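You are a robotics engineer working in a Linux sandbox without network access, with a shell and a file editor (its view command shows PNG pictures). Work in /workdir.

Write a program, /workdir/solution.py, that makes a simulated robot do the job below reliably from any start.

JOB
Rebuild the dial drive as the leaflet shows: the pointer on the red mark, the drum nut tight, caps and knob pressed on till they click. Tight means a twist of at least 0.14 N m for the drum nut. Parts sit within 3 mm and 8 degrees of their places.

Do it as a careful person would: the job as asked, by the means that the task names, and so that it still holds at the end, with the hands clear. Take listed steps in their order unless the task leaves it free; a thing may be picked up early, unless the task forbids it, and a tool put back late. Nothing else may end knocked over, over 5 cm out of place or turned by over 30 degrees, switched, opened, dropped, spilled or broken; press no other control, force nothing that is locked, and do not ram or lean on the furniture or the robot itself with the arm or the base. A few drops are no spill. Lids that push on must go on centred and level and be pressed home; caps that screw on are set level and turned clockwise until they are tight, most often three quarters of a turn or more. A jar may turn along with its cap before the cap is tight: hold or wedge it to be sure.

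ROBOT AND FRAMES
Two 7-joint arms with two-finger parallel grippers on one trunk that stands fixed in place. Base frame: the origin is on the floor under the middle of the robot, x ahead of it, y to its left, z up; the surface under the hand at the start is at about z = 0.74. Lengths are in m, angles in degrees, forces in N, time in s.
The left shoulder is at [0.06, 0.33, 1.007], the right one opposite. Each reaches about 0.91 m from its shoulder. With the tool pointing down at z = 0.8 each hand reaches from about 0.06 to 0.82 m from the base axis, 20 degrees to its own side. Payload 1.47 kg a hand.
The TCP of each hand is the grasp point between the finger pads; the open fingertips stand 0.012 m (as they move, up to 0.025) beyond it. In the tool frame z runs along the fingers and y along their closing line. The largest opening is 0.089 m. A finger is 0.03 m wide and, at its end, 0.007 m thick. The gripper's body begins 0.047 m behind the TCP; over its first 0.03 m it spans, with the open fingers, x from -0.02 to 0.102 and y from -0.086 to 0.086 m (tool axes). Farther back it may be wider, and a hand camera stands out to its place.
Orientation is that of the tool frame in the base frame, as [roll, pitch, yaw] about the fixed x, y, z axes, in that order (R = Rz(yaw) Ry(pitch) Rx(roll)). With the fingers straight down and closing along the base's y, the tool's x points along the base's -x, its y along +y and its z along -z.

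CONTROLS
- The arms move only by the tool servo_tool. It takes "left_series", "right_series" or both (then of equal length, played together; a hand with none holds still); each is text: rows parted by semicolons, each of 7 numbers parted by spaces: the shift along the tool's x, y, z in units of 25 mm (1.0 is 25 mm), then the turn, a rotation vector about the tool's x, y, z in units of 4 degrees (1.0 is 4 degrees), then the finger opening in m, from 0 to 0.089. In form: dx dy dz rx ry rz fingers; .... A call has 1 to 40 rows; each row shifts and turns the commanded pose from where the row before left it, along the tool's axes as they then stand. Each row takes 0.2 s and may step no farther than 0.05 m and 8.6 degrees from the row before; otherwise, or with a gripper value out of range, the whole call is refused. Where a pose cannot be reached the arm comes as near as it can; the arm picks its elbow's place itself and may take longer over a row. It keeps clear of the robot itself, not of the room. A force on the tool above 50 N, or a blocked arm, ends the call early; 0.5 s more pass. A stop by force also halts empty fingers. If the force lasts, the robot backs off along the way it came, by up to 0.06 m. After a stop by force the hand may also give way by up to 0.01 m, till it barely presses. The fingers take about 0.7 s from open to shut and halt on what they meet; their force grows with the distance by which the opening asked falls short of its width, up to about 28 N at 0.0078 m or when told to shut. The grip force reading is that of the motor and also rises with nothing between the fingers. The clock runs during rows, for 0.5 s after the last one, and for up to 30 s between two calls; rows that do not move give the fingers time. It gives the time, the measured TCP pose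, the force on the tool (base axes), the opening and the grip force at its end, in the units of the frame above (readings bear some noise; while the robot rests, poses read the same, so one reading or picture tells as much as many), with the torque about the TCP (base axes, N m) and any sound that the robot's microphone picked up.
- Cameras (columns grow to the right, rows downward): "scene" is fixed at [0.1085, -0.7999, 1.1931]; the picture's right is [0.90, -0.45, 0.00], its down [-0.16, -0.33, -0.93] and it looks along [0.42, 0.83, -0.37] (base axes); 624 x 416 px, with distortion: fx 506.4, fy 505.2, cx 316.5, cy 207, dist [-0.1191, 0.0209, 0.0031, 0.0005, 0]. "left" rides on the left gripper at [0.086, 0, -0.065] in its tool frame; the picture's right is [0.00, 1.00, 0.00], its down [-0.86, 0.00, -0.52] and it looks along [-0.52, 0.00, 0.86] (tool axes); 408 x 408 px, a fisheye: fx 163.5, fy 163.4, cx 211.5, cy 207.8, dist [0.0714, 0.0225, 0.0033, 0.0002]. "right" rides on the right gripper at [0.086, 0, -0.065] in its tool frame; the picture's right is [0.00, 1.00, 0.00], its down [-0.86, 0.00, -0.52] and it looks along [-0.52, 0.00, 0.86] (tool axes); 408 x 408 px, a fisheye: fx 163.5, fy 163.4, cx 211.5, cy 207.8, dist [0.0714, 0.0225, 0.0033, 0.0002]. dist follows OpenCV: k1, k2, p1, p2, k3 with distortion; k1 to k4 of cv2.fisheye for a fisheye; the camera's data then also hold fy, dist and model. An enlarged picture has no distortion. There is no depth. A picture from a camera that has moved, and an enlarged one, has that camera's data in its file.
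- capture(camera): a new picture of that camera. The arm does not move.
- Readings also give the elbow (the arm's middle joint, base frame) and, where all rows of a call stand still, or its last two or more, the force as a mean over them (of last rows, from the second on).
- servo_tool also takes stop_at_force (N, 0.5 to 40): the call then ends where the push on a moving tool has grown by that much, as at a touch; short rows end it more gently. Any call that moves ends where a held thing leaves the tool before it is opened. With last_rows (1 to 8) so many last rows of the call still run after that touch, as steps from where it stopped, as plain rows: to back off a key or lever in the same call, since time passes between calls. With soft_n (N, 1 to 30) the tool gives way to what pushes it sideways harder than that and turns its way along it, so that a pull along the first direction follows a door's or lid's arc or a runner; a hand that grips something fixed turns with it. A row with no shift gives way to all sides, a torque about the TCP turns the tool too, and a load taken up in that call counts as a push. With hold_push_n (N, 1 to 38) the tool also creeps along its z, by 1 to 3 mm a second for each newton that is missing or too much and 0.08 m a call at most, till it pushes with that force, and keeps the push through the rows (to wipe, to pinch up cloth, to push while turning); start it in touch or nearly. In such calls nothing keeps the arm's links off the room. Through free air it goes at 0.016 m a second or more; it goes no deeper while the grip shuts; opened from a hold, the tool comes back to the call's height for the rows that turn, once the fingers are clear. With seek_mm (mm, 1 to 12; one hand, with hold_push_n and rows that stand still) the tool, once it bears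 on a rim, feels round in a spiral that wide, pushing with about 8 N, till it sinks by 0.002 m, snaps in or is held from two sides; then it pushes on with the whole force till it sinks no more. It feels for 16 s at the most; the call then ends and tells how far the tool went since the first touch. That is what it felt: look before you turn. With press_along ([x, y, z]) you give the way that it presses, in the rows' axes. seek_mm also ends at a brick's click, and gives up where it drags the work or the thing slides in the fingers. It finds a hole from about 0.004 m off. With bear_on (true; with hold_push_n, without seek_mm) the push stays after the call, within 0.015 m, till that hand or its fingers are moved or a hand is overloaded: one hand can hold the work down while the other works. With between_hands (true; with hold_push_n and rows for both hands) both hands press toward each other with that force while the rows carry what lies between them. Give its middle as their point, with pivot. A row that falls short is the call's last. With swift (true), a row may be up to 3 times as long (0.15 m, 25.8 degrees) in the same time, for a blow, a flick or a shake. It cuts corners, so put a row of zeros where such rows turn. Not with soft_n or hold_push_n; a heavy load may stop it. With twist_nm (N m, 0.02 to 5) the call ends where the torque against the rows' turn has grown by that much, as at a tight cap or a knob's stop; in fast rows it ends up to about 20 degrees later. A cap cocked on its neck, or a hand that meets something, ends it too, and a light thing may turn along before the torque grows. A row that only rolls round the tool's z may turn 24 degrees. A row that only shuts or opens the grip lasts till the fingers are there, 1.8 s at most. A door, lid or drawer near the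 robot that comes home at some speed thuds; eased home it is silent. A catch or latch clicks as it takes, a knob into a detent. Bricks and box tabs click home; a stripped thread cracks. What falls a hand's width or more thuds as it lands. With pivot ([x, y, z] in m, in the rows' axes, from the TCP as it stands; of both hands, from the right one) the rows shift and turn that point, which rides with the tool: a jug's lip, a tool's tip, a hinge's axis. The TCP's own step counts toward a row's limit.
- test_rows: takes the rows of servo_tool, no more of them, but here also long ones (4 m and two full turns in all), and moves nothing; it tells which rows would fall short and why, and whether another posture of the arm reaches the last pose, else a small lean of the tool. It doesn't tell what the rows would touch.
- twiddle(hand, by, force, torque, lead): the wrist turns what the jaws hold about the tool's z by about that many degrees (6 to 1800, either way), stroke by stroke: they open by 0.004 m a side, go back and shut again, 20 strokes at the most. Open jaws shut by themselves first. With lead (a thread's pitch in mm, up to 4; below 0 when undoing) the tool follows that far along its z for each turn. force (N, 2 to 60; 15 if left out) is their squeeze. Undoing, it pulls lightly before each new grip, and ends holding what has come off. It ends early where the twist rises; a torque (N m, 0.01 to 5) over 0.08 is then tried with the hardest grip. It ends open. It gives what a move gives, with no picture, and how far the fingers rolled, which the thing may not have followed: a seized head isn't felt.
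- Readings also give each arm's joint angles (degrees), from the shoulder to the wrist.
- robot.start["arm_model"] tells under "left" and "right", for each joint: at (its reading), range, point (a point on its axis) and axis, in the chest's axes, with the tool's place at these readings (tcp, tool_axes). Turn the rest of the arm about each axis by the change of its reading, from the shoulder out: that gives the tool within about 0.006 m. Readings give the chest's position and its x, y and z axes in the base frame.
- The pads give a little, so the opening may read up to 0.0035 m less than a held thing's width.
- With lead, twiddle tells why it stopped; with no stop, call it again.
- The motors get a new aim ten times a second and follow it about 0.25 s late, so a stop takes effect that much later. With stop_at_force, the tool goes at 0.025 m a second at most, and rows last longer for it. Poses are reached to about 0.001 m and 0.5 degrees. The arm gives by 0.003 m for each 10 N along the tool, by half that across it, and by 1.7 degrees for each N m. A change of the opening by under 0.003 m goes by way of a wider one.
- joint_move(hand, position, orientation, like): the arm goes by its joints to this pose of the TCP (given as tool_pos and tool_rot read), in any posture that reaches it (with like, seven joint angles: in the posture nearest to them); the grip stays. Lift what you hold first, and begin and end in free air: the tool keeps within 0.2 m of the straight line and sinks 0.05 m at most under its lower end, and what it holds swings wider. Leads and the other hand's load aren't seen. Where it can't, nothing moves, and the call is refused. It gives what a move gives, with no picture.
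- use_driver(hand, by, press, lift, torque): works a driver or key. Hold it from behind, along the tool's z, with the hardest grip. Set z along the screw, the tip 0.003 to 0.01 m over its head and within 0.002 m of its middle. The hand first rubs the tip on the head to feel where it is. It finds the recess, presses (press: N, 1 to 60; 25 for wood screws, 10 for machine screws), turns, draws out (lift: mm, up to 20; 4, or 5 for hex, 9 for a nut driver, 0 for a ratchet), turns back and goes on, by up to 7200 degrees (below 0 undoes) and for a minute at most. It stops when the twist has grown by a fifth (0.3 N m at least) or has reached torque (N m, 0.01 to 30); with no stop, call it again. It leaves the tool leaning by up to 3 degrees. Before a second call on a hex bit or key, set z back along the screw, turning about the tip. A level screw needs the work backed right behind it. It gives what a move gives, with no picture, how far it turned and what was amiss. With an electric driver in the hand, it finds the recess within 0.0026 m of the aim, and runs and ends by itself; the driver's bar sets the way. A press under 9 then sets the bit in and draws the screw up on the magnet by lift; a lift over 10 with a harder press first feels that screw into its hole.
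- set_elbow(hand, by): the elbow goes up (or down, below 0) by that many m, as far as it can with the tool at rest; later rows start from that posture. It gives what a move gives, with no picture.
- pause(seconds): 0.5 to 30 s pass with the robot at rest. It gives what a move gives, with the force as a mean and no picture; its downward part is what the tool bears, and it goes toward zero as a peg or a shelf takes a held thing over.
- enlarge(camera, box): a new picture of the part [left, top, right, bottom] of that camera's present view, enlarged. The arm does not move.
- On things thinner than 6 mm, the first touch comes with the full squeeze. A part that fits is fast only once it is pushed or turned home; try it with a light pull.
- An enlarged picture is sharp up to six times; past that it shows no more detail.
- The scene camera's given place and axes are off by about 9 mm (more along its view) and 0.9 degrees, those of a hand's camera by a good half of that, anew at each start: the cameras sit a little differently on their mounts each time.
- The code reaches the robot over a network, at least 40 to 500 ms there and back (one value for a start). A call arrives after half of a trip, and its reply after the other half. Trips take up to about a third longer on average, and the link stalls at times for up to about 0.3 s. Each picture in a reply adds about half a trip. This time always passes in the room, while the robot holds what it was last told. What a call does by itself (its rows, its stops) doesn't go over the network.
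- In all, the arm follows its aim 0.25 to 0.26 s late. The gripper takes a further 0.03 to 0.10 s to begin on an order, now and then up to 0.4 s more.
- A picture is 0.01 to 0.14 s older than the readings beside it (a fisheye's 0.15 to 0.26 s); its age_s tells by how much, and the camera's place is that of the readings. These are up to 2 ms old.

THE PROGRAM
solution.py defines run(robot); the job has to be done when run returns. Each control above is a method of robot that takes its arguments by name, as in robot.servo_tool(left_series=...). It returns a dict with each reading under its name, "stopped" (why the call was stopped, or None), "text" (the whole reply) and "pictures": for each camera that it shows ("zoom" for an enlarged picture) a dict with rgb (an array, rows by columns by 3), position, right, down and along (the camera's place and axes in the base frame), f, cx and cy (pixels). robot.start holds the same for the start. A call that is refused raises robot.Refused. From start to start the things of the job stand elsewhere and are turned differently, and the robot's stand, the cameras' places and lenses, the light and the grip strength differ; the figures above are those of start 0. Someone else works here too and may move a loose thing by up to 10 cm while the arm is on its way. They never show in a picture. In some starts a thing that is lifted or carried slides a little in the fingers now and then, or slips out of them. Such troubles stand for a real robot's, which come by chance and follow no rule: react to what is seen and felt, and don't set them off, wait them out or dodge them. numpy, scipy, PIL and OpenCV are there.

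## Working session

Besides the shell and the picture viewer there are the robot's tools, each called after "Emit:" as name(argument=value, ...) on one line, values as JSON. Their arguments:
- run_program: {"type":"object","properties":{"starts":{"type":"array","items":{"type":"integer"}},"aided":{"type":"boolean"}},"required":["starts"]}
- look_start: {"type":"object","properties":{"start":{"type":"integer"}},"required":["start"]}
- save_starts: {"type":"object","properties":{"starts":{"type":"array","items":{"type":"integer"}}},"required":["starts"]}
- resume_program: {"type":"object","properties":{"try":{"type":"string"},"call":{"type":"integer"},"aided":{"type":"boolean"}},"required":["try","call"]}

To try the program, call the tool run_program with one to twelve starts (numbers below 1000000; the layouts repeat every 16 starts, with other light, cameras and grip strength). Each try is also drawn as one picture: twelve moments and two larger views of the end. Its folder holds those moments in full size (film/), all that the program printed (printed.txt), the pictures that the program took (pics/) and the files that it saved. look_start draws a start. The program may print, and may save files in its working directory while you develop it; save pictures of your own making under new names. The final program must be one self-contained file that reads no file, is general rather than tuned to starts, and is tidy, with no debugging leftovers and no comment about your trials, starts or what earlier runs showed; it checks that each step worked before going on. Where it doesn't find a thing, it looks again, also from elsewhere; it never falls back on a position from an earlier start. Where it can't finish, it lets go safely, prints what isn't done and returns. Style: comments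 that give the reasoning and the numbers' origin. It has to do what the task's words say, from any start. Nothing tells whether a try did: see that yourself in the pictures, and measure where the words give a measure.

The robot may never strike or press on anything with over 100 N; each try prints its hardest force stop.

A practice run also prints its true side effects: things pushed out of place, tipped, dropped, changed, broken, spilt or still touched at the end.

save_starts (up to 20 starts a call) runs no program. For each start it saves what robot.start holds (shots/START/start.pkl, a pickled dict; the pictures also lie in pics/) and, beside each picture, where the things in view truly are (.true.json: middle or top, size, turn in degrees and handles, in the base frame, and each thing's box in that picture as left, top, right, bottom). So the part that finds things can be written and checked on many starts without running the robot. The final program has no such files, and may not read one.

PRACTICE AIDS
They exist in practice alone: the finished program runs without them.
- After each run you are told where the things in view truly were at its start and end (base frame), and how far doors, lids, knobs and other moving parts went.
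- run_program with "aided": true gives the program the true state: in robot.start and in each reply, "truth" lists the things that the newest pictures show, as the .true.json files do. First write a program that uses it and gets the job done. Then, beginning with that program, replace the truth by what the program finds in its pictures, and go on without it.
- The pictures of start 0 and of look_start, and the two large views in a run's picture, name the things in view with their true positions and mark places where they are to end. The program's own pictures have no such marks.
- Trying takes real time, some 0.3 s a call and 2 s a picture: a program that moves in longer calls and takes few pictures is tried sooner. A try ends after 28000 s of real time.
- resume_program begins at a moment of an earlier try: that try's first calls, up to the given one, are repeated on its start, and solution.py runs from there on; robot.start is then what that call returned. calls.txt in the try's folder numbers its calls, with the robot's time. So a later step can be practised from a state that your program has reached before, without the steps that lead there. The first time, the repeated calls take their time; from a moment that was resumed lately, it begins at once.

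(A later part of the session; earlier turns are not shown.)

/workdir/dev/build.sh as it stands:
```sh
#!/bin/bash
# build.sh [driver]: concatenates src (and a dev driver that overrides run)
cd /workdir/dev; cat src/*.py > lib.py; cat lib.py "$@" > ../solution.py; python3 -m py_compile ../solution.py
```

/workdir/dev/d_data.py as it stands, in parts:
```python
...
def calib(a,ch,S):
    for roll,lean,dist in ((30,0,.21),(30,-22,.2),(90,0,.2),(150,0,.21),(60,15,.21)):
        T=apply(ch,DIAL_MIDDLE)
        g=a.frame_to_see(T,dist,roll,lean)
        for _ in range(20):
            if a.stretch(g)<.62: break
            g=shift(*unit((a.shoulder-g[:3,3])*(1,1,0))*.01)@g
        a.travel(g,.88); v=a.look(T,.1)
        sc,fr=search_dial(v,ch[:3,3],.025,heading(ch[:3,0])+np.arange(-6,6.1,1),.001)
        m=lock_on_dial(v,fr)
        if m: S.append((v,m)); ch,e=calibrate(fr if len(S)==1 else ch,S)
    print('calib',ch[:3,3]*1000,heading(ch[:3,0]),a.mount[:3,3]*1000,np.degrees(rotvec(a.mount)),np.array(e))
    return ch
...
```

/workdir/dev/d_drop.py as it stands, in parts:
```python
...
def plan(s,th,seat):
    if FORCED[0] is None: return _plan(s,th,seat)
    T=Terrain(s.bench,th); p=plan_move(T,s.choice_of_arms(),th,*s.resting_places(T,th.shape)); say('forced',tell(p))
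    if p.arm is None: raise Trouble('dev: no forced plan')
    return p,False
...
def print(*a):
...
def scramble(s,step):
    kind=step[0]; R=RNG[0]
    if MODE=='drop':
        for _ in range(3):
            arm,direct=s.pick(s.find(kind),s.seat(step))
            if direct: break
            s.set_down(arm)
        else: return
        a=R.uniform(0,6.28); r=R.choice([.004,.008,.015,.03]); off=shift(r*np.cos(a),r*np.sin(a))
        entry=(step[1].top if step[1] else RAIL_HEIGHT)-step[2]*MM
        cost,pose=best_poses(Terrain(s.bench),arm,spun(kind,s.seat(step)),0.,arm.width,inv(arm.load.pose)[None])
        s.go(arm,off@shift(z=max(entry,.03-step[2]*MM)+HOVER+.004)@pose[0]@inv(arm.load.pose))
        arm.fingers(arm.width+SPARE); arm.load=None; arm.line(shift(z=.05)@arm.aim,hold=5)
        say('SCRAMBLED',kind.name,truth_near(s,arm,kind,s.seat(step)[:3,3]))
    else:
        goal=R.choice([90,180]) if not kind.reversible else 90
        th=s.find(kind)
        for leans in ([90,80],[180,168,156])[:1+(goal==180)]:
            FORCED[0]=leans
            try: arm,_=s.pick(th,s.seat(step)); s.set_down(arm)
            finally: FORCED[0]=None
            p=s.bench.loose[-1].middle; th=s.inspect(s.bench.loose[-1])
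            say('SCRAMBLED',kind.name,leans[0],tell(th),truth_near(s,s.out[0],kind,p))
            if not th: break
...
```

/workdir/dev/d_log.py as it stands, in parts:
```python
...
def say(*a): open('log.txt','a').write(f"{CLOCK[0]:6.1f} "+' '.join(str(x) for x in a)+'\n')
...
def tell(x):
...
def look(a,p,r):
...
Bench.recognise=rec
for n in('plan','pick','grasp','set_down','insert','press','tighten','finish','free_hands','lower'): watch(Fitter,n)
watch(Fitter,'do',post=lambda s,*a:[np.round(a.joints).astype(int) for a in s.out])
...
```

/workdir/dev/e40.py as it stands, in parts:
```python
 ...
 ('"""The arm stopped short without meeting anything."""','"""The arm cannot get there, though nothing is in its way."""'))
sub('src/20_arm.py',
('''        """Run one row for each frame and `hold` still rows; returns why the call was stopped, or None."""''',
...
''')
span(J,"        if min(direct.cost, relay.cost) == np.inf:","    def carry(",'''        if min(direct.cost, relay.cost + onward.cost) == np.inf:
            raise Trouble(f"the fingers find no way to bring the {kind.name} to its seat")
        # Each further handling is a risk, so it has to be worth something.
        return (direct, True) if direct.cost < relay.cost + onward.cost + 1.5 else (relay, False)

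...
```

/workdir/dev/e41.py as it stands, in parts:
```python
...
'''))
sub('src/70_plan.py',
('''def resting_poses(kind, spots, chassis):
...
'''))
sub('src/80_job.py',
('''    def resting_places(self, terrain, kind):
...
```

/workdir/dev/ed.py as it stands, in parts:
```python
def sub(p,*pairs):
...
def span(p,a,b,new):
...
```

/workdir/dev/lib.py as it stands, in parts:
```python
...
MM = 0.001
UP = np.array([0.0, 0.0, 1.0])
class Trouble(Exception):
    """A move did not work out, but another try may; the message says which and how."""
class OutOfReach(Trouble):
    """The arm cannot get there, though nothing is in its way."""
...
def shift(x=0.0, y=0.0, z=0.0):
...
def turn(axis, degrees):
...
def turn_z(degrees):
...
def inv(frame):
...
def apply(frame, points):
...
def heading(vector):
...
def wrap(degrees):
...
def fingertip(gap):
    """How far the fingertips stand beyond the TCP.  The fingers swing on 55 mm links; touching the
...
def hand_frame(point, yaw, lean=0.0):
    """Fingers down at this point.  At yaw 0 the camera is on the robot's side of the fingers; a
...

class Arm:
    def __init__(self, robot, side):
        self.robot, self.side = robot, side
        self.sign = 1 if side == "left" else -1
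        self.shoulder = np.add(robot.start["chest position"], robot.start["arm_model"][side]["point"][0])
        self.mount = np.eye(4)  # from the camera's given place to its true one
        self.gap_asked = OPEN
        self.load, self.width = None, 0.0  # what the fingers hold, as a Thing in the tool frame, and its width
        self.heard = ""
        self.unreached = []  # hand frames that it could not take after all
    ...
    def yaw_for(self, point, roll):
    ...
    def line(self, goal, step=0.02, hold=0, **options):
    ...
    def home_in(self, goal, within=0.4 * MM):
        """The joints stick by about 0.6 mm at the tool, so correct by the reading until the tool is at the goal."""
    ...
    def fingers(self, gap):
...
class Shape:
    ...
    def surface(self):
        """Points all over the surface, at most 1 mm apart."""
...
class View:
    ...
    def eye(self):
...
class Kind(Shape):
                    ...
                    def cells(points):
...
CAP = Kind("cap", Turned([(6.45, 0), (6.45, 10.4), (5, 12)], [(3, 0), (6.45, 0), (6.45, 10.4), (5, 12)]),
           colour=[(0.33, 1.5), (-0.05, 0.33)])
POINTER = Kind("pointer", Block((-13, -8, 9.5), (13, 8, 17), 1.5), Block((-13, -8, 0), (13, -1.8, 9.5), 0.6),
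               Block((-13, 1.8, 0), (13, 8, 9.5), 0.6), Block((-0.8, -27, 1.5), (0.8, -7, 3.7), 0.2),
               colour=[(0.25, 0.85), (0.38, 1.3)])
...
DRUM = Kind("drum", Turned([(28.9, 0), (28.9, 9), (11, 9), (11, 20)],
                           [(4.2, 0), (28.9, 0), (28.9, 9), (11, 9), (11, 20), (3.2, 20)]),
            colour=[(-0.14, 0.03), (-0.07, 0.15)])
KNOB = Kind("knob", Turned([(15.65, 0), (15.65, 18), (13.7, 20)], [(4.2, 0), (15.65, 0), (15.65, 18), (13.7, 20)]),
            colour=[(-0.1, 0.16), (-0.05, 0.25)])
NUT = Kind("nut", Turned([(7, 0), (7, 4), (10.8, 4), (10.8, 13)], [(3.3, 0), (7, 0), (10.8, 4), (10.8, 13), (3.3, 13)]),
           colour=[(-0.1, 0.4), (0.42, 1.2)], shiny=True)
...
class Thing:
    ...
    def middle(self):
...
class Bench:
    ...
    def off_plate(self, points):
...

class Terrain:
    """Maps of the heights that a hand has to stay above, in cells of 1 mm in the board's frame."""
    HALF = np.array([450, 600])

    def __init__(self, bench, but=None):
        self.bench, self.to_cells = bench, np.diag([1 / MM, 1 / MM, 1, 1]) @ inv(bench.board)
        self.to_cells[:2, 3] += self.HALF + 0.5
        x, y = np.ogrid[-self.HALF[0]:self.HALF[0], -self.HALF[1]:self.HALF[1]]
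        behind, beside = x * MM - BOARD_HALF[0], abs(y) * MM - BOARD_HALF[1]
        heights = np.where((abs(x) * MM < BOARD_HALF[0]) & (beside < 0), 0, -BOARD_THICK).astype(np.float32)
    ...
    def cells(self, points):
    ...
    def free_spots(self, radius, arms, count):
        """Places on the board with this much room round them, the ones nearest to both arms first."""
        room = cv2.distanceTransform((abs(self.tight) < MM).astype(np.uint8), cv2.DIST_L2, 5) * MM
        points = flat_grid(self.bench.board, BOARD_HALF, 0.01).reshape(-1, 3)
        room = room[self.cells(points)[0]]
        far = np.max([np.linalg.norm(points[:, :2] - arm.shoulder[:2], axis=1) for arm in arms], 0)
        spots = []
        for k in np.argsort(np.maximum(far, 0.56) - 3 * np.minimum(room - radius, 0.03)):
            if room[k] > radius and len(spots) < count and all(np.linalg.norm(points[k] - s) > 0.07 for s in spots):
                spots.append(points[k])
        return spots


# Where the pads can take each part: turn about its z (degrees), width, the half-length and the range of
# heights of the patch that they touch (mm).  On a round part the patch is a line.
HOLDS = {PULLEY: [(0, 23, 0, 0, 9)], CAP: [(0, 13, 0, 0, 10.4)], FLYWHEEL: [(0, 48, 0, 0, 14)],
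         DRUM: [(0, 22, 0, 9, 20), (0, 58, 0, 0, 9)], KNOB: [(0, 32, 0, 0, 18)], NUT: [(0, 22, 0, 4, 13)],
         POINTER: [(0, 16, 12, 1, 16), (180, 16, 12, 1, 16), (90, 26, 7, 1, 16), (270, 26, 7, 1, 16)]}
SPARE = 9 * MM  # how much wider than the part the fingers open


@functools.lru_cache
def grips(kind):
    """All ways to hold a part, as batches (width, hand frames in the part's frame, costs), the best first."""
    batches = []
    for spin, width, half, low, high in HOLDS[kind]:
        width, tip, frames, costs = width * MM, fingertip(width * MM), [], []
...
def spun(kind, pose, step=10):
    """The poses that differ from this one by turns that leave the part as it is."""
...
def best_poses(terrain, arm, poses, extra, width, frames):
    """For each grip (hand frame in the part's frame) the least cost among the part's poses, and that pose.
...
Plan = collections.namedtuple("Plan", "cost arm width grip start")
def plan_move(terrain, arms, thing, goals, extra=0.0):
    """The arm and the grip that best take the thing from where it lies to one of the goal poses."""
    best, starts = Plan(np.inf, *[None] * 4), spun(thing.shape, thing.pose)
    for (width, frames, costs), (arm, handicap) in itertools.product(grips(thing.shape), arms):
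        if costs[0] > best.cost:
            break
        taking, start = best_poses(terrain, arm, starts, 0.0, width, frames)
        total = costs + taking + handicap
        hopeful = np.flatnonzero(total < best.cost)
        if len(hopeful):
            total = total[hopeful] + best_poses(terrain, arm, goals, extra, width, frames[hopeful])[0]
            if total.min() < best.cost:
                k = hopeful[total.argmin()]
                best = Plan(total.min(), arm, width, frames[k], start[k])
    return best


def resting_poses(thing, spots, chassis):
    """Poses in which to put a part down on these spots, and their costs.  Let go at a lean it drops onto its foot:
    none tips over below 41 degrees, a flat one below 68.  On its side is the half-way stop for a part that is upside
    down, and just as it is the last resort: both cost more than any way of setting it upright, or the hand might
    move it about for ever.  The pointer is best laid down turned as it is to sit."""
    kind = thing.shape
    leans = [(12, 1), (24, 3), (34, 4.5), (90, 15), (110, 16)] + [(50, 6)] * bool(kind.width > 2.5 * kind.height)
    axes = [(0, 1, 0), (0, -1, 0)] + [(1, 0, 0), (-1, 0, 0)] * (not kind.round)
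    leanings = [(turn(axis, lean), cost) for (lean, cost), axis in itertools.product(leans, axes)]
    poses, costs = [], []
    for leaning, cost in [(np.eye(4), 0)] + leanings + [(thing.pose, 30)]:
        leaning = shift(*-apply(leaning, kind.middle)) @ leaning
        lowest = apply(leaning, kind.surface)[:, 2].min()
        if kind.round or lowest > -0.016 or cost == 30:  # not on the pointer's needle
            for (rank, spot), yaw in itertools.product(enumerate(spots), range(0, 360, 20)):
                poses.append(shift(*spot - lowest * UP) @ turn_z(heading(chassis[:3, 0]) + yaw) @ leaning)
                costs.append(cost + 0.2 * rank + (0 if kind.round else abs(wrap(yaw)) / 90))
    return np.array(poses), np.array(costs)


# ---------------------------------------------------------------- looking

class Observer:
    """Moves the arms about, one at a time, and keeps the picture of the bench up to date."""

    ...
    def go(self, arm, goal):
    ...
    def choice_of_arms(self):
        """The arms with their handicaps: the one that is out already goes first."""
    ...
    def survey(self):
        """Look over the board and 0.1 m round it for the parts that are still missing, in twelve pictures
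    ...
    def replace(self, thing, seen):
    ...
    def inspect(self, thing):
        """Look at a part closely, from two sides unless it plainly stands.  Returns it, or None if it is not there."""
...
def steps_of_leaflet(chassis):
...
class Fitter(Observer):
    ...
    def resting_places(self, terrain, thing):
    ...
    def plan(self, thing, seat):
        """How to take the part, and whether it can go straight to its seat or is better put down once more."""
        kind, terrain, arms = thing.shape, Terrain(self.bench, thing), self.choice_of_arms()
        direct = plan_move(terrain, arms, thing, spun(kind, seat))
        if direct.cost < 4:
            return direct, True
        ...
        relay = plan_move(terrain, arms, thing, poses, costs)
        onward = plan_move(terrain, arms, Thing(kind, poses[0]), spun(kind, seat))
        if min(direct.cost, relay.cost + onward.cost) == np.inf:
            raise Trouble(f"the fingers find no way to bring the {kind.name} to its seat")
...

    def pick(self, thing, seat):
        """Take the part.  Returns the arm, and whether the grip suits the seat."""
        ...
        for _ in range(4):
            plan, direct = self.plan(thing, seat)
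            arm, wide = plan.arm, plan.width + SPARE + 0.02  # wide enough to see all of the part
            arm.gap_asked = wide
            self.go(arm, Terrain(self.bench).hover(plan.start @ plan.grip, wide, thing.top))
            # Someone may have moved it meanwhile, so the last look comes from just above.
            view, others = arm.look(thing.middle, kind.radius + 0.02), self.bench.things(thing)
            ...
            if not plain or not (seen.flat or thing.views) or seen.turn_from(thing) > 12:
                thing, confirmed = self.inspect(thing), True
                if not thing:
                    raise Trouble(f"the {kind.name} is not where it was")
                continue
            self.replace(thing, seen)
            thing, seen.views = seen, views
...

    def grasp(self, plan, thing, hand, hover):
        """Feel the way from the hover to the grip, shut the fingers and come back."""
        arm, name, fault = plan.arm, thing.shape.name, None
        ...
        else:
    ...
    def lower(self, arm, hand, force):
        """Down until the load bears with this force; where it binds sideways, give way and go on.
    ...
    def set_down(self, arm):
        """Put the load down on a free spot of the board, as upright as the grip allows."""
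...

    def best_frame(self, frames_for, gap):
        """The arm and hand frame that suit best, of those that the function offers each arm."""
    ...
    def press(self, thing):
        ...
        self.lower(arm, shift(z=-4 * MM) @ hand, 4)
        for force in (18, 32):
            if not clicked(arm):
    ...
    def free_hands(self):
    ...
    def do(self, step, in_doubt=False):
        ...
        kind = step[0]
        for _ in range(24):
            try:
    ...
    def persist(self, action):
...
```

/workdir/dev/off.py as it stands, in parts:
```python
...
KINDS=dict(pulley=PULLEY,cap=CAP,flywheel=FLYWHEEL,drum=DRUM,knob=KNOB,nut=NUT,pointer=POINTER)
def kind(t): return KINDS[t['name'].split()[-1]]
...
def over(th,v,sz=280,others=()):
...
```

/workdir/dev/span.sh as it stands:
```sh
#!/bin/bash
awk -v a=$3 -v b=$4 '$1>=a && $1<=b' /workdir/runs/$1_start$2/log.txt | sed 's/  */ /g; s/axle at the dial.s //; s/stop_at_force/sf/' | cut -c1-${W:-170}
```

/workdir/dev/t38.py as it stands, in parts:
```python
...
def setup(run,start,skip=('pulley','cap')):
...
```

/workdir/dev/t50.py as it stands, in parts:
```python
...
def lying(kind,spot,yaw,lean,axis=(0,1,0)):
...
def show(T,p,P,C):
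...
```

```bash
cd /workdir/dev; W=150 ./span.sh 025 40 3780 3830 | grep -E "pointer" | head; cat > e43.py <<'E'
from ed import sub
sub('src/70_plan.py',
('''class Terrain:
''','''def distance_from(blocked):
    return cv2.distanceTransform((~blocked).astype(np.uint8), cv2.DIST_L2, 5) * MM


class Terrain:
'''),
("room = cv2.distanceTransform((abs(self.tight) < MM).astype(np.uint8), cv2.DIST_L2, 5) * MM","room = distance_from(abs(self.tight) > MM)"),
('''        return spots

''','''        return spots

    def way_out(self, thing):
        """The straight slide, of 40 mm at most, that comes nearest to leaving a finger's room all round the part.
        A brink is less in the way than a wall."""
        level = apply(thing.pose, thing.shape.sample)[:, 2].min() - self.bench.board[2, 3]
        heights = np.maximum(self.tight, self.clutter) - level
        room = np.minimum(distance_from(heights > 3 * MM), distance_from(heights < -3 * MM) + 8 * MM)
        lengths = np.arange(0, 41, 2) * MM
        slides = np.array([np.outer(lengths, turn_z(angle)[:3, 0]) for angle in range(0, 360, 15)])
        room = room[self.cells(thing.middle + slides)[0]]
        free = np.minimum.accumulate(room, 1) > min(room[0, 0], thing.shape.width / 2) - MM
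        gain = np.minimum(room, thing.shape.radius + 0.016) * free - 0.05 * lengths
        return slides[np.unravel_index(gain.argmax(), gain.shape)]

'''))
sub('src/80_job.py',
('''        """How to take the part, and whether it can go straight to its seat or is better put down once more."""
''','''        """How to take the part (None if the fingers cannot get round it), and whether it can go straight to its
        seat or is better put down once more."""
'''),
('''        onward = plan_move(terrain, arms, Thing(kind, poses[0]), spun(kind, seat))
''','''        if min(direct.cost, relay.cost) == np.inf:
            return None, False
        onward = plan_move(terrain, arms, Thing(kind, poses[0]), spun(kind, seat))
'''),
('''            plan, direct = self.plan(thing, seat)
''','''            plan, direct = self.plan(thing, seat)
            if not plan:
                thing, confirmed = self.look_again(self.drag(thing)), True
                continue
'''),
('''                thing, confirmed = self.inspect(thing), True
                if not thing:
                    raise Trouble(f"the {kind.name} is not where it was")
                continue
''','''                thing, confirmed = self.look_again(thing), True
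                continue
'''),
('''    def grasp(self, plan, thing, hand, hover):
''','''    def look_again(self, thing):
        seen = self.inspect(thing)
        if not seen:
            raise Trouble(f"the {thing.shape.name} is not where it was")
        return seen

    def drag(self, thing):
        """Slide the part into more room, with the shut fingers bearing lightly on its top."""
        slide, points = Terrain(self.bench, thing).way_out(thing), apply(thing.pose, thing.shape.surface)
        top = points[points[:, 2] > points[:, 2].max() - 0.7 * MM].mean(0)
        arm, hand = self.best_frame(lambda arm: [tips_on(top, arm.yaw_for(top, roll), lean)
                                                 for lean in (0, 15, 30) for roll in range(30, 300, 15)],
                                    0.0, np.linspace(0 * slide, slide, 5), thing)
        self.touch(arm, hand, 3)
        arm.line(shift(*slide) @ arm.aim, 0.002, hold=2, stop_at_force=8)
        arm.line(shift(z=0.025) @ arm.aim, 0.008)
        moved = Thing(thing.shape, shift(*slide) @ thing.pose)
        self.replace(thing, moved)
        return moved

    def grasp(self, plan, thing, hand, hover):
'''))
from ed import span
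span('src/80_job.py','    def best_frame(','        for force in (18, 32):','''    def best_frame(self, frames_for, gap, shifts=(0.02 * UP,), but=None):
        """The arm and hand frame that suit best at all these shifts, of those that the function offers each arm."""
        terrain, options = Terrain(self.bench, but), []
        for arm, handicap in self.choice_of_arms():
            frames = np.array(frames_for(arm))
            cost = np.max([terrain.cost(arm, shift(*way) @ frames, (gap,)) for way in shifts], 0) + handicap
            options.append((cost.min(), arm, frames[cost.argmin()]))
        cost, arm, frame = min(options, key=lambda option: option[0])
        if cost == np.inf:
            raise OutOfReach("neither hand has room there")
        return arm, frame

    def touch(self, arm, hand, force):
        """Come down with shut fingers, to about this hand frame, until they bear with the force."""
        arm.gap_asked = 0.0
        self.go(arm, shift(z=0.012) @ hand)
        arm.home_in(shift(z=0.012) @ hand, 0.7 * MM)
        arm.heard = ""
        self.lower(arm, shift(z=-4 * MM) @ hand, force)

    def press(self, thing):
        """Press on a cap or the knob with the shut fingers."""
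        top = apply(thing.pose, thing.shape.height * UP)
        arm, hand = self.best_frame(lambda arm: [tips_on(top, arm.yaw_for(top, roll), lean)
                                                 for lean in (0, 10, 20) for roll in (30, 60, 90)], 0.0)
        self.touch(arm, hand, 4)
''')
sub('src/20_arm.py',('''class Arm:
''','''def tips_on(point, yaw, lean):
    """The shut fingertips on this point: with their middle, or at a lean with their low corner."""
    return hand_frame(point, yaw, lean) @ shift(-0.014 * bool(lean), 0, -fingertip(0))


class Arm:
'''))
E
python3 e43.py; cat src/*.py > lib.py; python3 -c "import lib"; sed -n '/def best_frame/,/def tighten/p' src/80_job.py
```

```text
3782.5 recognise 1 (0.7066 <pointer [700.6 16.9 760. ] t133>)
3790.1 recognise 2 (0.7017 <pointer [695.8 16.6 761.8] t118>)
3790.1 recognise 2 (0.7017 <pointer [695.8 16.6 761.8] t118>)
3790.1 inspect <pointer [697.4 15.1 761.1] t119> -> <pointer [695.8 16.6 761.8] t118> 
3823.0 recognise 2 (0.0328 <pointer [ 360.9 -140.3 753.3] t90F>)
3823.0 survey -> None board [535.3 -15.4 751.3] <nut [ 566.3 -186. 757.8] t0F> <knob [ 474.4 -163.9 761.3] t0F> <pointer [695.8 16.6 761.8] t118> <dru
3823.0 plan RAISED Trouble('the fingers find no way to bring the pointer to its seat')
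3823.0 pick RAISED Trouble('the fingers find no way to bring the pointer to its seat')
3823.0 PRINT pointer: the fingers find no way to bring the pointer to its seat; looking again
    def best_frame(self, frames_for, gap, shifts=(0.02 * UP,), but=None):
        """The arm and hand frame that suit best at all these shifts, of those that the function offers each arm."""
        terrain, options = Terrain(self.bench, but), []
        for arm, handicap in self.choice_of_arms():
            frames = np.array(frames_for(arm))
            cost = np.max([terrain.cost(arm, shift(*way) @ frames, (gap,)) for way in shifts], 0) + handicap
            options.append((cost.min(), arm, frames[cost.argmin()]))
        cost, arm, frame = min(options, key=lambda option: option[0])
        if cost == np.inf:
            raise OutOfReach("neither hand has room there")
        return arm, frame

    def touch(self, arm, hand, force):
        """Come down with shut fingers, to about this hand frame, until they bear with the force."""
        arm.gap_asked = 0.0
        self.go(arm, shift(z=0.012) @ hand)
        arm.home_in(shift(z=0.012) @ hand, 0.7 * MM)
        arm.heard = ""
        self.lower(arm, shift(z=-4 * MM) @ hand, force)

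    def press(self, thing):
        """Press on a cap or the knob with the shut fingers."""
        top = apply(thing.pose, thing.shape.height * UP)
        arm, hand = self.best_frame(lambda arm: [tips_on(top, arm.yaw_for(top, roll), lean)
                                                 for lean in (0, 10, 20) for roll in (30, 60, 90)], 0.0)
        self.touch(arm, hand, 4)
        for force in (18, 32):
            if not clicked(arm):
                arm.line(shift(z=-2 * MM - 0.3 * MM * force) @ arm.aim, 0.001, stop_at_force=force)
        arm.line(shift(z=0.025) @ arm.aim, 0.008)
        arm.fingers(0.05)
        return arm

    def tighten(self, step, nut):
```

```bash
cd /workdir/dev; cat > e44.py <<'E'
from ed import sub,span
span('src/70_plan.py','def resting_poses(',None,'''def resting_poses(thing, spots, chassis):
    """Poses in which to put a part down on these spots, and their costs.  Let go at a lean it drops onto its foot,
    if it is well short of tipping over.  On its side is the half-way stop for a part that is upside down, and just
    as it is the last resort; both cost more than any way of setting it upright, or it might be moved about for ever.
    The pointer is best laid down turned as it is to sit."""
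    kind, leanings = thing.shape, [(np.eye(4), 0)]
    foot = kind.surface[kind.surface[:, 2] < 2 * MM]
    for axis in [(0, 1, 0), (0, -1, 0)] + [(1, 0, 0), (-1, 0, 0)] * (not kind.round):
        tipping = math.degrees(math.atan((foot @ np.cross(axis, UP)).max() / kind.middle[2]))
        leans = [(lean, cost) for lean, cost in ((12, 1), (24, 3), (34, 4.5), (48, 6), (60, 8)) if lean < tipping - 8]
        if axis != (1, 0, 0):  # that side of the pointer has the needle
            leans += [(90, 15), (110, 16)]
        leanings += [(turn(axis, lean), cost) for lean, cost in leans]
    poses, costs = [], []
    for leaning, cost in leanings + [(thing.pose, 30)]:
        leaning = shift(*-apply(leaning, kind.middle)) @ leaning
        lowest = apply(leaning, kind.surface)[:, 2].min()
        for (rank, spot), yaw in itertools.product(enumerate(spots), range(0, 360, 20)):
            poses.append(shift(*spot - lowest * UP) @ turn_z(heading(chassis[:3, 0]) + yaw) @ leaning)
            costs.append(cost + 0.2 * rank + (0 if kind.round else abs(wrap(yaw)) / 90))
    return np.array(poses), np.array(costs)


''')
sub('src/70_plan.py',
('''    best, starts = Plan(np.inf, *[None] * 4), spun(thing.shape, thing.pose)
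''','''    best, starts, extra = Plan(np.inf, *[None] * 4), spun(thing.shape, thing.pose), extra + np.zeros(len(goals))
'''),
('''            total = total[hopeful] + best_poses(terrain, arm, goals, extra, width, frames[hopeful])[0]
''','''            cheap = extra < best.cost - total.min()
            total = total[hopeful] + best_poses(terrain, arm, goals[cheap], extra[cheap], width, frames[hopeful])[0]
'''))
sub('src/80_job.py',('''        top = points[points''','''        if not slide.any():
            raise Trouble(f"the fingers find no way to take the {thing.shape.name}")
        top = points[points'''),
("for _ in range(24):","for _ in range(20):"))
E
python3 e44.py; cat src/*.py > lib.py; cat > t55.py <<'E'
from t38 import *
from t50 import lying,show
from multiprocessing import Pool
def one(a):
    kind,lean,axis,yaw=a; kind=KINDS[kind]
    D,F=setup(24,44,skip=tuple(KINDS)); T=Terrain(F.bench)
    spots=T.free_spots(kind.radius+8*MM,F.arms,4); th=lying(kind,spots[0],yaw,lean,axis); P,C=resting_poses(th,spots,F.bench.chassis)
    t=time.time(); p=plan_move(T,[(a,0) for a in F.arms],th,P,C)
    return f"{kind.name} {lean} {axis} yaw{yaw} n{len(P)} "+show(T,p,P,C)+' %.0fs'%(time.time()-t)
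Y=(0,1,0);X=(1,0,0)
J=[('pointer',l,a,y) for l,a in((116,X),(180,X),(-90,X),(90,Y)) for y in(0,90,180,270)]+[('cap',90,Y,y) for y in(0,90)]+[(k,180,Y,0) for k in('cap','nut','knob','drum')]+[('nut',46,Y,0),('drum',148,Y,0),('drum',148,Y,90),('drum',148,Y,180),('drum',90,Y,0),('pulley',90,Y,0),('flywheel',90,Y,0),('flywheel',90,Y,90),('knob',90,Y,90)]
with Pool(2) as p:
    for r in p.imap(one,J): print(r,flush=True)
E
timeout 570 python3 t55.py
```

```text
pointer 116 (1, 0, 0) yaw0 n1728 7.0r w26 take56 put36 lean24 x1 4s
pointer 116 (1, 0, 0) yaw90 n1728 8.7r w26 take36 put46 lean34 x5 4s
pointer 116 (1, 0, 0) yaw180 n1728 7.2l w26 take56 put36 lean24 x1 1s
pointer 116 (1, 0, 0) yaw270 n1728 7.8l w26 take36 put56 lean24 x-1 2s
pointer 180 (1, 0, 0) yaw0 n1728 19.6r w26 take20 put50 lean110 x-5 1s
pointer 180 (1, 0, 0) yaw90 n1728 19.3r w26 take10 put60 lean110 x-7 1s
pointer 180 (1, 0, 0) yaw180 n1728 19.8l w26 take10 put60 lean110 x-7 1s
pointer 180 (1, 0, 0) yaw270 n1728 19.8r w26 take20 put50 lean110 x-5 1s
pointer -90 (1, 0, 0) yaw0 n1728 5.9l w26 take60 put18 lean12 x-6 1s
pointer -90 (1, 0, 0) yaw90 n1728 6.4r w26 take20 put58 lean12 x-5 1s
pointer -90 (1, 0, 0) yaw180 n1728 5.9r w26 take60 put18 lean12 x-6 1s
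pointer -90 (1, 0, 0) yaw270 n1728 6.9r w26 take20 put58 lean12 x-5 1s
pointer 90 (0, 1, 0) yaw0 n1728 5.8r w16 take20 put58 lean12 x-5 1s
pointer 90 (0, 1, 0) yaw90 n1728 4.4l w16 take60 put18 lean12 x-3 1s
pointer 90 (0, 1, 0) yaw180 n1728 5.3r w16 take20 put58 lean12 x-5 1s
pointer 90 (0, 1, 0) yaw270 n1728 5.0r w16 take60 put18 lean12 x-3 1s
cap 90 (0, 1, 0) yaw0 n864 9.1l w13 take0 put56 lean34 x-8 1s
cap 90 (0, 1, 0) yaw90 n864 7.8l w13 take60 put6 lean24 x-12 1s
cap 180 (0, 1, 0) yaw0 n864 20.4r w13 take10 put60 lean110 x-9 1s
nut 180 (0, 1, 0) yaw0 n864 20.7l w22 take10 put60 lean110 x-4 2s
knob 180 (0, 1, 0) yaw0 n1008 18.8l w32 take20 put50 lean110 x-1 2s
drum 180 (0, 1, 0) yaw0 n1152 18.2r w58 take20 put50 lean110 x1 3s
nut 46 (0, 1, 0) yaw0 n864 1.8r w22 take36 put10 lean0 x-4 1s
drum 148 (0, 1, 0) yaw0 n1152 12.3l w58 take28 put60 lean60 x2 3s
drum 148 (0, 1, 0) yaw90 n1152 10.6l w58 take58 put42 lean48 x-2 2s
drum 148 (0, 1, 0) yaw180 n1152 11.3r w58 take39 put62 lean48 x2 2s
drum 90 (0, 1, 0) yaw0 n1152 5.1l w58 take30 put48 lean12 x-5 2s
pulley 90 (0, 1, 0) yaw0 n1152 5.9r w23 take20 put58 lean12 x-7 2s
flywheel 90 (0, 1, 0) yaw0 n1152 4.5l w48 take40 put38 lean12 x-7 2s
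flywheel 90 (0, 1, 0) yaw90 n1152 4.1l w48 take60 put18 lean12 x4 2s
knob 90 (0, 1, 0) yaw90 n1008 4.6l w32 take60 put18 lean12 x-3 1s
```

```bash
cd /workdir/dev; sed -i "s/for n in('plan','pick','grasp',/for n in('plan','pick','drag','grasp',/" d_log.py; cat > d_side.py <<'E'

LIMIT=2600; MAXT=60
FORCED=[None]
_plan=Fitter.plan; _rp=Fitter.resting_places; _wo=Terrain.way_out; WAY=[None]
def rp(s,terrain,thing):
    if FORCED[0] is None: return _rp(s,terrain,thing)
    kind=thing.shape; leans,spots,yaws,ax=FORCED[0]; spots=spots or terrain.free_spots(kind.radius+8*MM,s.arms,4); P=[]
    for lean in leans:
        L=turn(ax,lean)@shift(*-kind.middle); low=apply(L,kind.surface)[:,2].min()
        P+=[shift(*sp-low*UP+MM*UP)@turn_z(y)@L for sp in spots for y in yaws]
    return np.array(P),np.repeat(1.5*np.arange(len(leans)),len(P)//len(leans))
def plan(s,th,seat):
    if FORCED[0] is None: return _plan(s,th,seat)
    T=Terrain(s.bench,th); p=plan_move(T,s.choice_of_arms(),th,*s.resting_places(T,th)); say('forced',tell(p))
    if p.arm is None: raise Trouble('dev: no forced plan')
    return p,False
Fitter.plan=plan; Fitter.resting_places=rp
def wo(T,th):
    r=_wo(T,th) if WAY[0] is None else WAY[0]; say('   slide',(r*1000).round()); return r
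Terrain.way_out=wo
def truth_near(s,kind,p):
    s.out[0].look(p,.1); T=[t for t in s.robot.last['truth'] if t['name'].split()[-1]==kind.name]
    return [(((np.array(t['centre'])-s.bench.chassis[:3,3])@s.bench.chassis[:3,:3]*1000).round().tolist(),t['tilt']) for t in T if np.linalg.norm(np.array(t['centre'])-p)<.07]
def forced(s,th,seat,leans,spots=None,yaws=range(0,360,20),ax=(0,1,0)):
    FORCED[0]=(leans,spots,yaws,ax)
    try: arm,_=s.pick(th,seat); s.set_down(arm)
    finally: FORCED[0]=None
    th=s.look_again(s.bench.loose[-1]); say('SCRAMBLED',th.shape.name,leans[0],tell(th),truth_near(s,th.shape,th.middle)); return th
def recover(s,th,seat):
    kind=th.shape; t0=CLOCK[0]; n=len(TROUBLES); p=th.middle
    for k in range(7):
        try:
            if not th:
                s.survey(); th=min((x for x in s.bench.loose if x.shape is kind),key=lambda x:np.linalg.norm(x.middle-p))
            if th.standing and s.bench.off_plate(th.middle)>.02: say('RESULT',kind.name,'ok','%.0fs'%(CLOCK[0]-t0),k,len(TROUBLES)-n,truth_near(s,kind,th.middle)); return
            arm,direct=s.pick(th,seat); s.set_down(arm); p=s.bench.loose[-1].middle; th=s.look_again(s.bench.loose[-1])
        except Trouble as e:
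            print(e); s.free_hands(); th=None
            if len(TROUBLES)-n>2: break
    say('RESULT',kind.name,'FAILED')
def scenario(s,kind,what):
    seat=s.seat(next(st for st in steps_of_leaflet(s.bench.chassis) if st[0] is kind)); ch=s.bench.chassis; yaw=heading(ch[:3,0])
    th=min((x for x in s.bench.loose if x.shape is kind),key=lambda x:(not x.standing,abs(x.middle[0]-.45)+abs(x.middle[1])))
    side=[90,80,70,62] if kind is not NUT else [90,82]
    ax=(-1,0,0) if kind is POINTER else (0,1,0); along=(yaw,yaw+180)
    say('SCENARIO',kind.name,what)
    if what=='side': th=forced(s,th,seat,side,ax=ax)
    elif what=='flip':
        th=forced(s,th,seat,side,ax=ax); th=forced(s,th,seat,[180,170,160,150],ax=ax)
    else:
        gap=kind.radius+.017
        if what=='wall':
            sign=-np.sign(ch[0,1]); pts=[(x,sign*(.061+gap),-.02) for x in np.arange(-.1,.11,.02)]
        else: sign=-1; pts=[(x,.0415-gap,0) for x in(-.06,-.03,.04,.06)]
        th=forced(s,th,seat,side,ax=ax)
        th=forced(s,th,seat,[90],[apply(ch,p) for p in pts],along,ax)
        y=apply(inv(ch),th.middle)[1]; goal=sign*(.061+kind.width/2) if what=='wall' else .0415-kind.width/2
        for _ in range(2):
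            y=apply(inv(ch),th.middle)[1]
            if abs(goal-y)<.003: break
            WAY[0]=ch[:3,1]*(goal-y)
            try: th=s.look_again(s.drag(th))
            finally: WAY[0]=None
            say('SCRAMBLED drag to y',round(goal*1000),tell(th),truth_near(s,kind,th.middle))
    recover(s,th,seat)
SETS=[[(CAP,'side'),(CAP,'rail'),(NUT,'flip'),(POINTER,'flip'),(KNOB,'flip')],[(CAP,'flip'),(NUT,'wall'),(POINTER,'rail'),(CAP,'wall'),(DRUM,'side')]]
def rebuild(s):
    s.persist(s.get_bearings); s.persist(s.survey)
    for kind,what in SETS[int(s.bench.chassis[1,3]<-.085)]:
        try: scenario(s,kind,what)
        except (Trouble,GiveUp,ValueError) as e: say('scenario failed',repr(e)); s.free_hands(); s.survey()
Fitter.rebuild=rebuild
E
./build.sh d_log.py d_side.py
```

```text
(no output)
```

Emit:
run_program(starts=[38,39], aided=true)

```text
start 38: the program ran to its end; ended at 1644 s after 665 calls; force stops 0; side effects: none; picture: runs/027_start38/film.png
truly, at the start (base frame, m): dial drive chassis middle [0.52, -0.009, 0.781], turned -92.0 degrees; nylon pulley middle [0.414, -0.031, 0.755], turned -104.0 degrees; nylon pulley middle [0.319, -0.078, 0.755], turned -136.0 degrees; nylon pulley middle [0.617, 0.255, 0.755], turned -141.0 degrees; cord drum middle [0.384, -0.226, 0.761], turned -101.0 degrees; zinc flywheel middle [0.56, -0.191, 0.758], turned 174.0 degrees; orange pointer middle [0.323, 0.005, 0.759], turned -164.0 degrees; red axle cap middle [0.354, 0.197, 0.757], turned 162.0 degrees; red axle cap middle [0.641, 0.103, 0.757], turned 118.0 degrees; red axle cap middle [0.503, 0.229, 0.757], turned 107.0 degrees; drum nut middle [0.388, -0.134, 0.757], turned 94.0 degrees; black drive knob middle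 [0.617, -0.022, 0.761], turned -105.0 degrees; blue t-shirt middle [0.523, 0.438, 0.788]; wash basket middle [0.5, 0.43, 0.765], turned 180.0 degrees; green job board middle [0.484, -0.008, 0.745], turned -92.0 degrees; yellow duster middle [0.784, 0.393, 0.758]
truly, at the end (base frame, m): dial drive chassis middle [0.52, -0.009, 0.781], turned -92.0 degrees; nylon pulley middle [0.414, -0.031, 0.755], turned -104.0 degrees; nylon pulley middle [0.319, -0.078, 0.755], turned -136.0 degrees; nylon pulley middle [0.617, 0.255, 0.755], turned -141.0 degrees; cord drum middle [0.384, -0.226, 0.761], turned -101.0 degrees; zinc flywheel middle [0.56, -0.191, 0.758], turned 174.0 degrees; orange pointer middle [0.364, 0.065, 0.759], turned -92.0 degrees; red axle cap middle [0.354, 0.197, 0.757], turned 162.0 degrees; red axle cap middle [0.641, 0.103, 0.757], turned 118.0 degrees; red axle cap middle [0.369, 0.141, 0.757], turned 15.0 degrees; drum nut middle [0.373, -0.14, 0.757], turned 117.0 degrees; black drive knob middle [0.371, 0.002, 0.761], turned -39.0 degrees; screening can middle [0.47, -0.69, 0.796], turned -90.0 degrees; folded blue t-shirt middle [0.484, -0.464, 0.769], turned -89.0 degrees; screening can middle [0.47, -0.76, 0.796], turned -90.0 degrees; red valve middle [0.534, -0.69, 0.798], turned -70.0 degrees
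a finger met something beside the cap
a finger met something beside the cap

start 39: the program ran to its end; ended at 2020 s after 734 calls; force stops 0; side effects: none; picture: runs/027_start39/film.png
truly, at the start (base frame, m): dial drive chassis middle [0.533, -0.158, 0.781], turned -91.0 degrees; nylon pulley middle [0.496, 0.024, 0.755], turned 142.0 degrees; nylon pulley middle [0.531, 0.108, 0.755], turned 143.0 degrees; nylon pulley middle [0.624, -0.165, 0.755], turned 180.0 degrees; cord drum middle [0.529, -0.348, 0.761], turned -165.0 degrees; zinc flywheel middle [0.376, -0.268, 0.758], turned -176.0 degrees; orange pointer middle [0.424, -0.358, 0.759], turned 161.0 degrees; red axle cap middle [0.447, -0.102, 0.757], turned 13.0 degrees; red axle cap middle [0.373, -0.038, 0.757], turned -55.0 degrees; red axle cap middle [0.58, 0.055, 0.757], turned 177.0 degrees; drum nut middle [0.297, -0.232, 0.746], turned 118.0 degrees; black drive knob middle [0.623, -0.297, 0.761], turned 78.0 degrees; green job board middle [0.497, -0.157, 0.745], turned -91.0 degrees; folded blue t-shirt middle [0.484, -0.614, 0.769], turned -89.0 degrees; folded blue t-shirt middle [0.501, -0.609, 0.749], turned -91.0 degrees; blue t-shirt middle [0.522, 0.288, 0.788]
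truly, at the end (base frame, m): dial drive chassis middle [0.533, -0.157, 0.781], turned -91.0 degrees; nylon pulley middle [0.496, 0.024, 0.755], turned 142.0 degrees; nylon pulley middle [0.532, 0.109, 0.755], turned 143.0 degrees; nylon pulley middle [0.624, -0.165, 0.755], turned 180.0 degrees; cord drum middle [0.428, 0.015, 0.761], turned -102.0 degrees; zinc flywheel middle [0.376, -0.268, 0.758], turned -176.0 degrees; orange pointer middle [0.539, -0.098, 0.79], turned -93.0 degrees; red axle cap middle [0.388, -0.129, 0.757], turned -42.0 degrees; red axle cap middle [0.373, -0.038, 0.757], turned -55.0 degrees; red axle cap middle [0.581, 0.055, 0.757], turned 177.0 degrees; drum nut middle [0.389, 0.073, 0.762], turned -169.0 degrees; black drive knob middle [0.623, -0.297, 0.761], turned 78.0 degrees; folded blue t-shirt middle [0.484, -0.614, 0.769], turned -89.0 degrees; folded blue t-shirt middle [0.501, -0.609, 0.749], turned -91.0 degrees; screening can middle [0.47, -0.84, 0.796], turned -90.0 degrees
the cap is not where it was
a finger met something beside the cap
the fingers closed to 7.6 mm on the cap
```

```bash
cd /workdir; W=150 dev/span.sh 027 38 150 1700 | grep -E "SCEN|SCRAM|RESULT|PRINT|plan|slide|drag|RAISED|failed|sf|check_load|TRAVEL" | grep -v "forced" | sed 's/\[[0-9. -]*\] -> (Plan/-> (Plan/' | head -120
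```

```text
 171.5 check_load l -> moved [ 0.3 -0. -1. ] pitch 0.7
 175.0 #90 l {'sf': 3} z777.8 F [0.1, -0.3, 0.2] gap 0.0127 STOP 
 189.2 SCRAMBLED cap 90 <cap [382. -71.7 757.8] t90F> [([67.0, -136.0, -15.0], 87)]
 189.2 plan <cap [382. -71.7 757.8] t90F> -> (Plan 6.7l w13 a30 h60 r43 x-12 True) 
 231.6 check_load l -> moved [0.3 0.1 0.7] pitch 1.8
 235.2 #113 l {'sf': 3} z780.9 F [-0.8, -0.2, 0.7] gap 0.0128 STOP 
 241.1 RESULT cap ok 52s 1 0 [([-50.0, -150.0, -15.0], 0)]
 241.1 SCENARIO cap rail
 267.4 check_load l -> moved [-0. -0. 0.1] pitch 1.0
 270.9 #135 l {'sf': 3} z778.2 F [-0.2, 0.3, 0.4] gap 0.0127 STOP 
 285.2 SCRAMBLED cap 90 <cap [381.1 -70.8 757.8] t90F> [([66.0, -137.0, -15.0], 87)]
 325.6 check_load l -> moved [ 0.2 0. -0.9] pitch 2.9
 329.4 #159 l {'sf': 3} z800.2 F [-0.4, -0.1, 1.0] gap 0.0127 STOP 
 342.7 SCRAMBLED cap 90 <cap [536.7 19.5 777.4] t90F> [([-30.0, 16.0, 5.0], 90)]
 342.7 slide [20. -1. 0.]
 370.9 #172 l {'sf': 3} z810.9 F [-0.2, 0.0, 1.3] gap 0.0 STOP 
 375.4 drag <cap [536.7 19.5 777.4] t90F> -> <cap [556.2 18.8 777.4] t90> 
 383.9 SCRAMBLED drag to y 35 <cap [540.7 18.6 777.7] t90F> [([-29.0, 20.0, 5.0], 87)]
 383.9 slide [15. -1. 0.]
 413.8 #186 l {'sf': 3} z810.7 F [-0.5, 0.7, 0.9] gap 0.0004 STOP 
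 417.9 drag <cap [540.7 18.6 777.7] t90F> -> <cap [556.1 18. 777.7] t90> 
 426.5 SCRAMBLED drag to y 35 <cap [544.9 18.3 777.7] t90F> [([-29.0, 24.0, 5.0], 90)]
 426.5 plan <cap [544.9 18.3 777.7] t90F> [ 558.7 -123.2 786.7] -> (None False) 
 426.5 slide [-10. 3. 0.]
 459.7 #201 l {'sf': 3} z807.9 F [0.5, 0.6, 2.2] gap 0.0 STOP 
 463.4 drag <cap [544.9 18.3 777.7] t90F> -> <cap [535.2 20.9 777.7] t90> 
 474.1 plan <cap [539.8 20. 777.8] t90F> -> (Plan 18.2l w13 a90 h5 r121 x-2 False) 
 526.4 check_load l -> moved [ 0.1 -1. -0.9] pitch 0.3
 530.1 #222 l {'sf': 3} z780.8 F [-0.6, 0.3, 0.6] gap 0.0127 STOP 
 541.9 plan <cap [374.5 44.7 757.6] t90F> -> (Plan 7.8l w13 a40 h50 r30 x-13 True) 
 579.8 #238 l {'sf': 6} z784.7 F [0.2, 0.1, -0.5] gap 0.0216 STOP 
 582.6 grasp RAISED Trouble('a finger met something beside the cap')
 582.6 pick RAISED Trouble('a finger met something beside the cap')
 582.6 PRINT a finger met something beside the cap
 678.9 plan <cap [374.7 44.9 757.5] t90F> -> (Plan 11.8r w13 a40 h50 r25 x-13 True) 
 711.6 #293 r {'sf': 6} z783.4 F [-1.1, 0.1, 0.8] gap 0.0222 STOP 
 714.1 grasp RAISED Trouble('a finger met something beside the cap')
 714.1 pick RAISED Trouble('a finger met something beside the cap')
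 714.1 PRINT a finger met something beside the cap
 808.3 plan <cap [374.6 44.8 757.7] t90F> -> (Plan 9.4l w13 a90 h2 r231 x-8 False) 
 850.0 check_load l -> moved [-0.2 0. -0.7] pitch 2.7
 853.4 #356 l {'sf': 3} z780.3 F [-0.2, 0.6, 0.2] gap 0.0125 STOP 
 861.8 RESULT cap ok 435s 4 2 [([-200.0, -174.0, -15.0], 0), ([-145.0, -157.0, -15.0], 0)]
 861.8 SCENARIO nut flip
 893.2 check_load r -> moved [-0.7 0.1 0.6] pitch 0.0
 897.0 #377 r {'sf': 3} z778.0 F [-0.4, 0.2, 0.1] gap 0.022 STOP 
 911.4 SCRAMBLED nut 90 <nut [386.3 14. 762.5] t90F> [([-18.0, -135.0, -10.0], 90)]
 954.9 check_load r -> moved [-0.2 0.2 0.9] pitch 0.1
 958.8 #400 r {'sf': 3} z778.0 F [1.0, -0.5, 0.7] gap 0.0212 STOP 
 972.9 SCRAMBLED nut 180 <nut [384. 15.4 758.2] t180F> [([-19.0, -137.0, -15.0], 180)]
 972.9 plan <nut [384. 15.4 758.2] t180F> -> (Plan 20.8r w22 a170 h10 r55 x-4 False) 
1016.0 check_load r -> moved [-0.3 0. 0.4] pitch 0.2
1019.6 #423 r {'sf': 3} z779.3 F [0.2, -1.2, 0.0] gap 0.0219 STOP 
1033.2 plan <nut [ 368.7 -137.4 762.5] t90F> -> (Plan 5.5r w22 a60 h30 r139 x6 True) 
1075.1 check_load r -> moved [-0.2 -0. 0.1] pitch 0.1
1078.8 #450 r {'sf': 3} z780.2 F [-0.4, 0.0, -0.4] gap 0.0218 STOP 
1085.8 RESULT nut ok 113s 2 0 [([136.0, -142.0, -15.0], 0)]
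1085.8 SCENARIO pointer flip
1137.2 check_load r -> moved [ 0.9 0.1 -0.3] pitch 0.0
1143.3 #482 r {'sf': 3} z779.9 F [-0.3, 0.3, -0.3] gap 0.026 STOP 
1158.4 SCRAMBLED pointer 90 <pointer [387.8 62.5 759.7] t90F> [([-68.0, -135.0, -4.0], 90)]
1205.4 check_load r -> moved [ 2.9 0.2 -0.3] pitch 4.1
1211.4 #507 r {'sf': 3} z779.1 F [0.7, -0.2, 1.4] gap 0.0264 STOP 
1226.8 SCRAMBLED pointer 180 <pointer [385. 65.5 760.2] t180F> [([-62.0, -134.0, -13.0], 180)]
1226.8 plan <pointer [385. 65.5 760.2] t180F> -> (Plan 19.9r w26 a130 h50 r51 x-6 False) 
1273.9 check_load r -> moved [ 0.2 -0.1 -0.8] pitch 0.5
1281.3 #529 r {'sf': 3} z783.3 F [1.3, 0.1, 0.9] gap 0.026 STOP 
1295.3 plan <pointer [382.7 65.2 759.7] t90F> -> (Plan 7.0r w26 a50 h40 r36 x-6 False) 
1351.4 check_load r -> moved [-5.1 -0.1 3.1] pitch 8.8
1361.0 check_load r -> moved [-0.1 -0. -0.8] pitch 4.9
1369.3 #556 r {'sf': 3} z785.4 F [0.4, 0.0, 0.5] gap 0.0257 STOP 
1375.4 RESULT pointer ok 149s 2 0 [([-69.0, -159.0, -13.0], 0)]
1375.4 SCENARIO knob flip
1407.2 check_load r -> moved [-0.5 -0. 0.5] pitch 0.1
1411.0 #580 r {'sf': 3} z779.8 F [-0.1, -0.6, 1.5] gap 0.0312 STOP 
1425.9 SCRAMBLED knob 90 <knob [361.6 4.8 767.3] t90F> [([-9.0, -158.0, -5.0], 90)]
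1471.8 check_load r -> moved [-0. 0.1 -0.2] pitch 0.0
1475.8 #606 r {'sf': 3} z780.8 F [0.3, 0.4, -0.3] gap 0.0311 STOP 
1490.7 SCRAMBLED knob 180 <knob [362.6 6. 761.7] t180F> [([-10.0, -157.0, -11.0], 180)]
1490.7 plan <knob [362.6 6. 761.7] t180F> -> (Plan 18.8r w32 a170 h10 r47 x-0 False) 
1542.0 check_load r -> moved [-0.3 0.2 0.5] pitch 0.2
1545.7 #630 r {'sf': 3} z778.3 F [0.4, -0.4, 0.7] gap 0.0314 STOP 
1560.1 plan <knob [369.5 -2.7 767.3] t90F> -> (Plan 4.2r w32 a60 h30 r131 x-2 True) 
1603.6 check_load r -> moved [ 0.2 -0. 0.3] pitch 0.2
1607.2 #652 r {'sf': 3} z781.0 F [0.0, -0.3, 1.4] gap 0.0315 STOP 
1620.1 RESULT knob ok 129s 2 0 [([-6.0, -149.0, -11.0], 0)]
```

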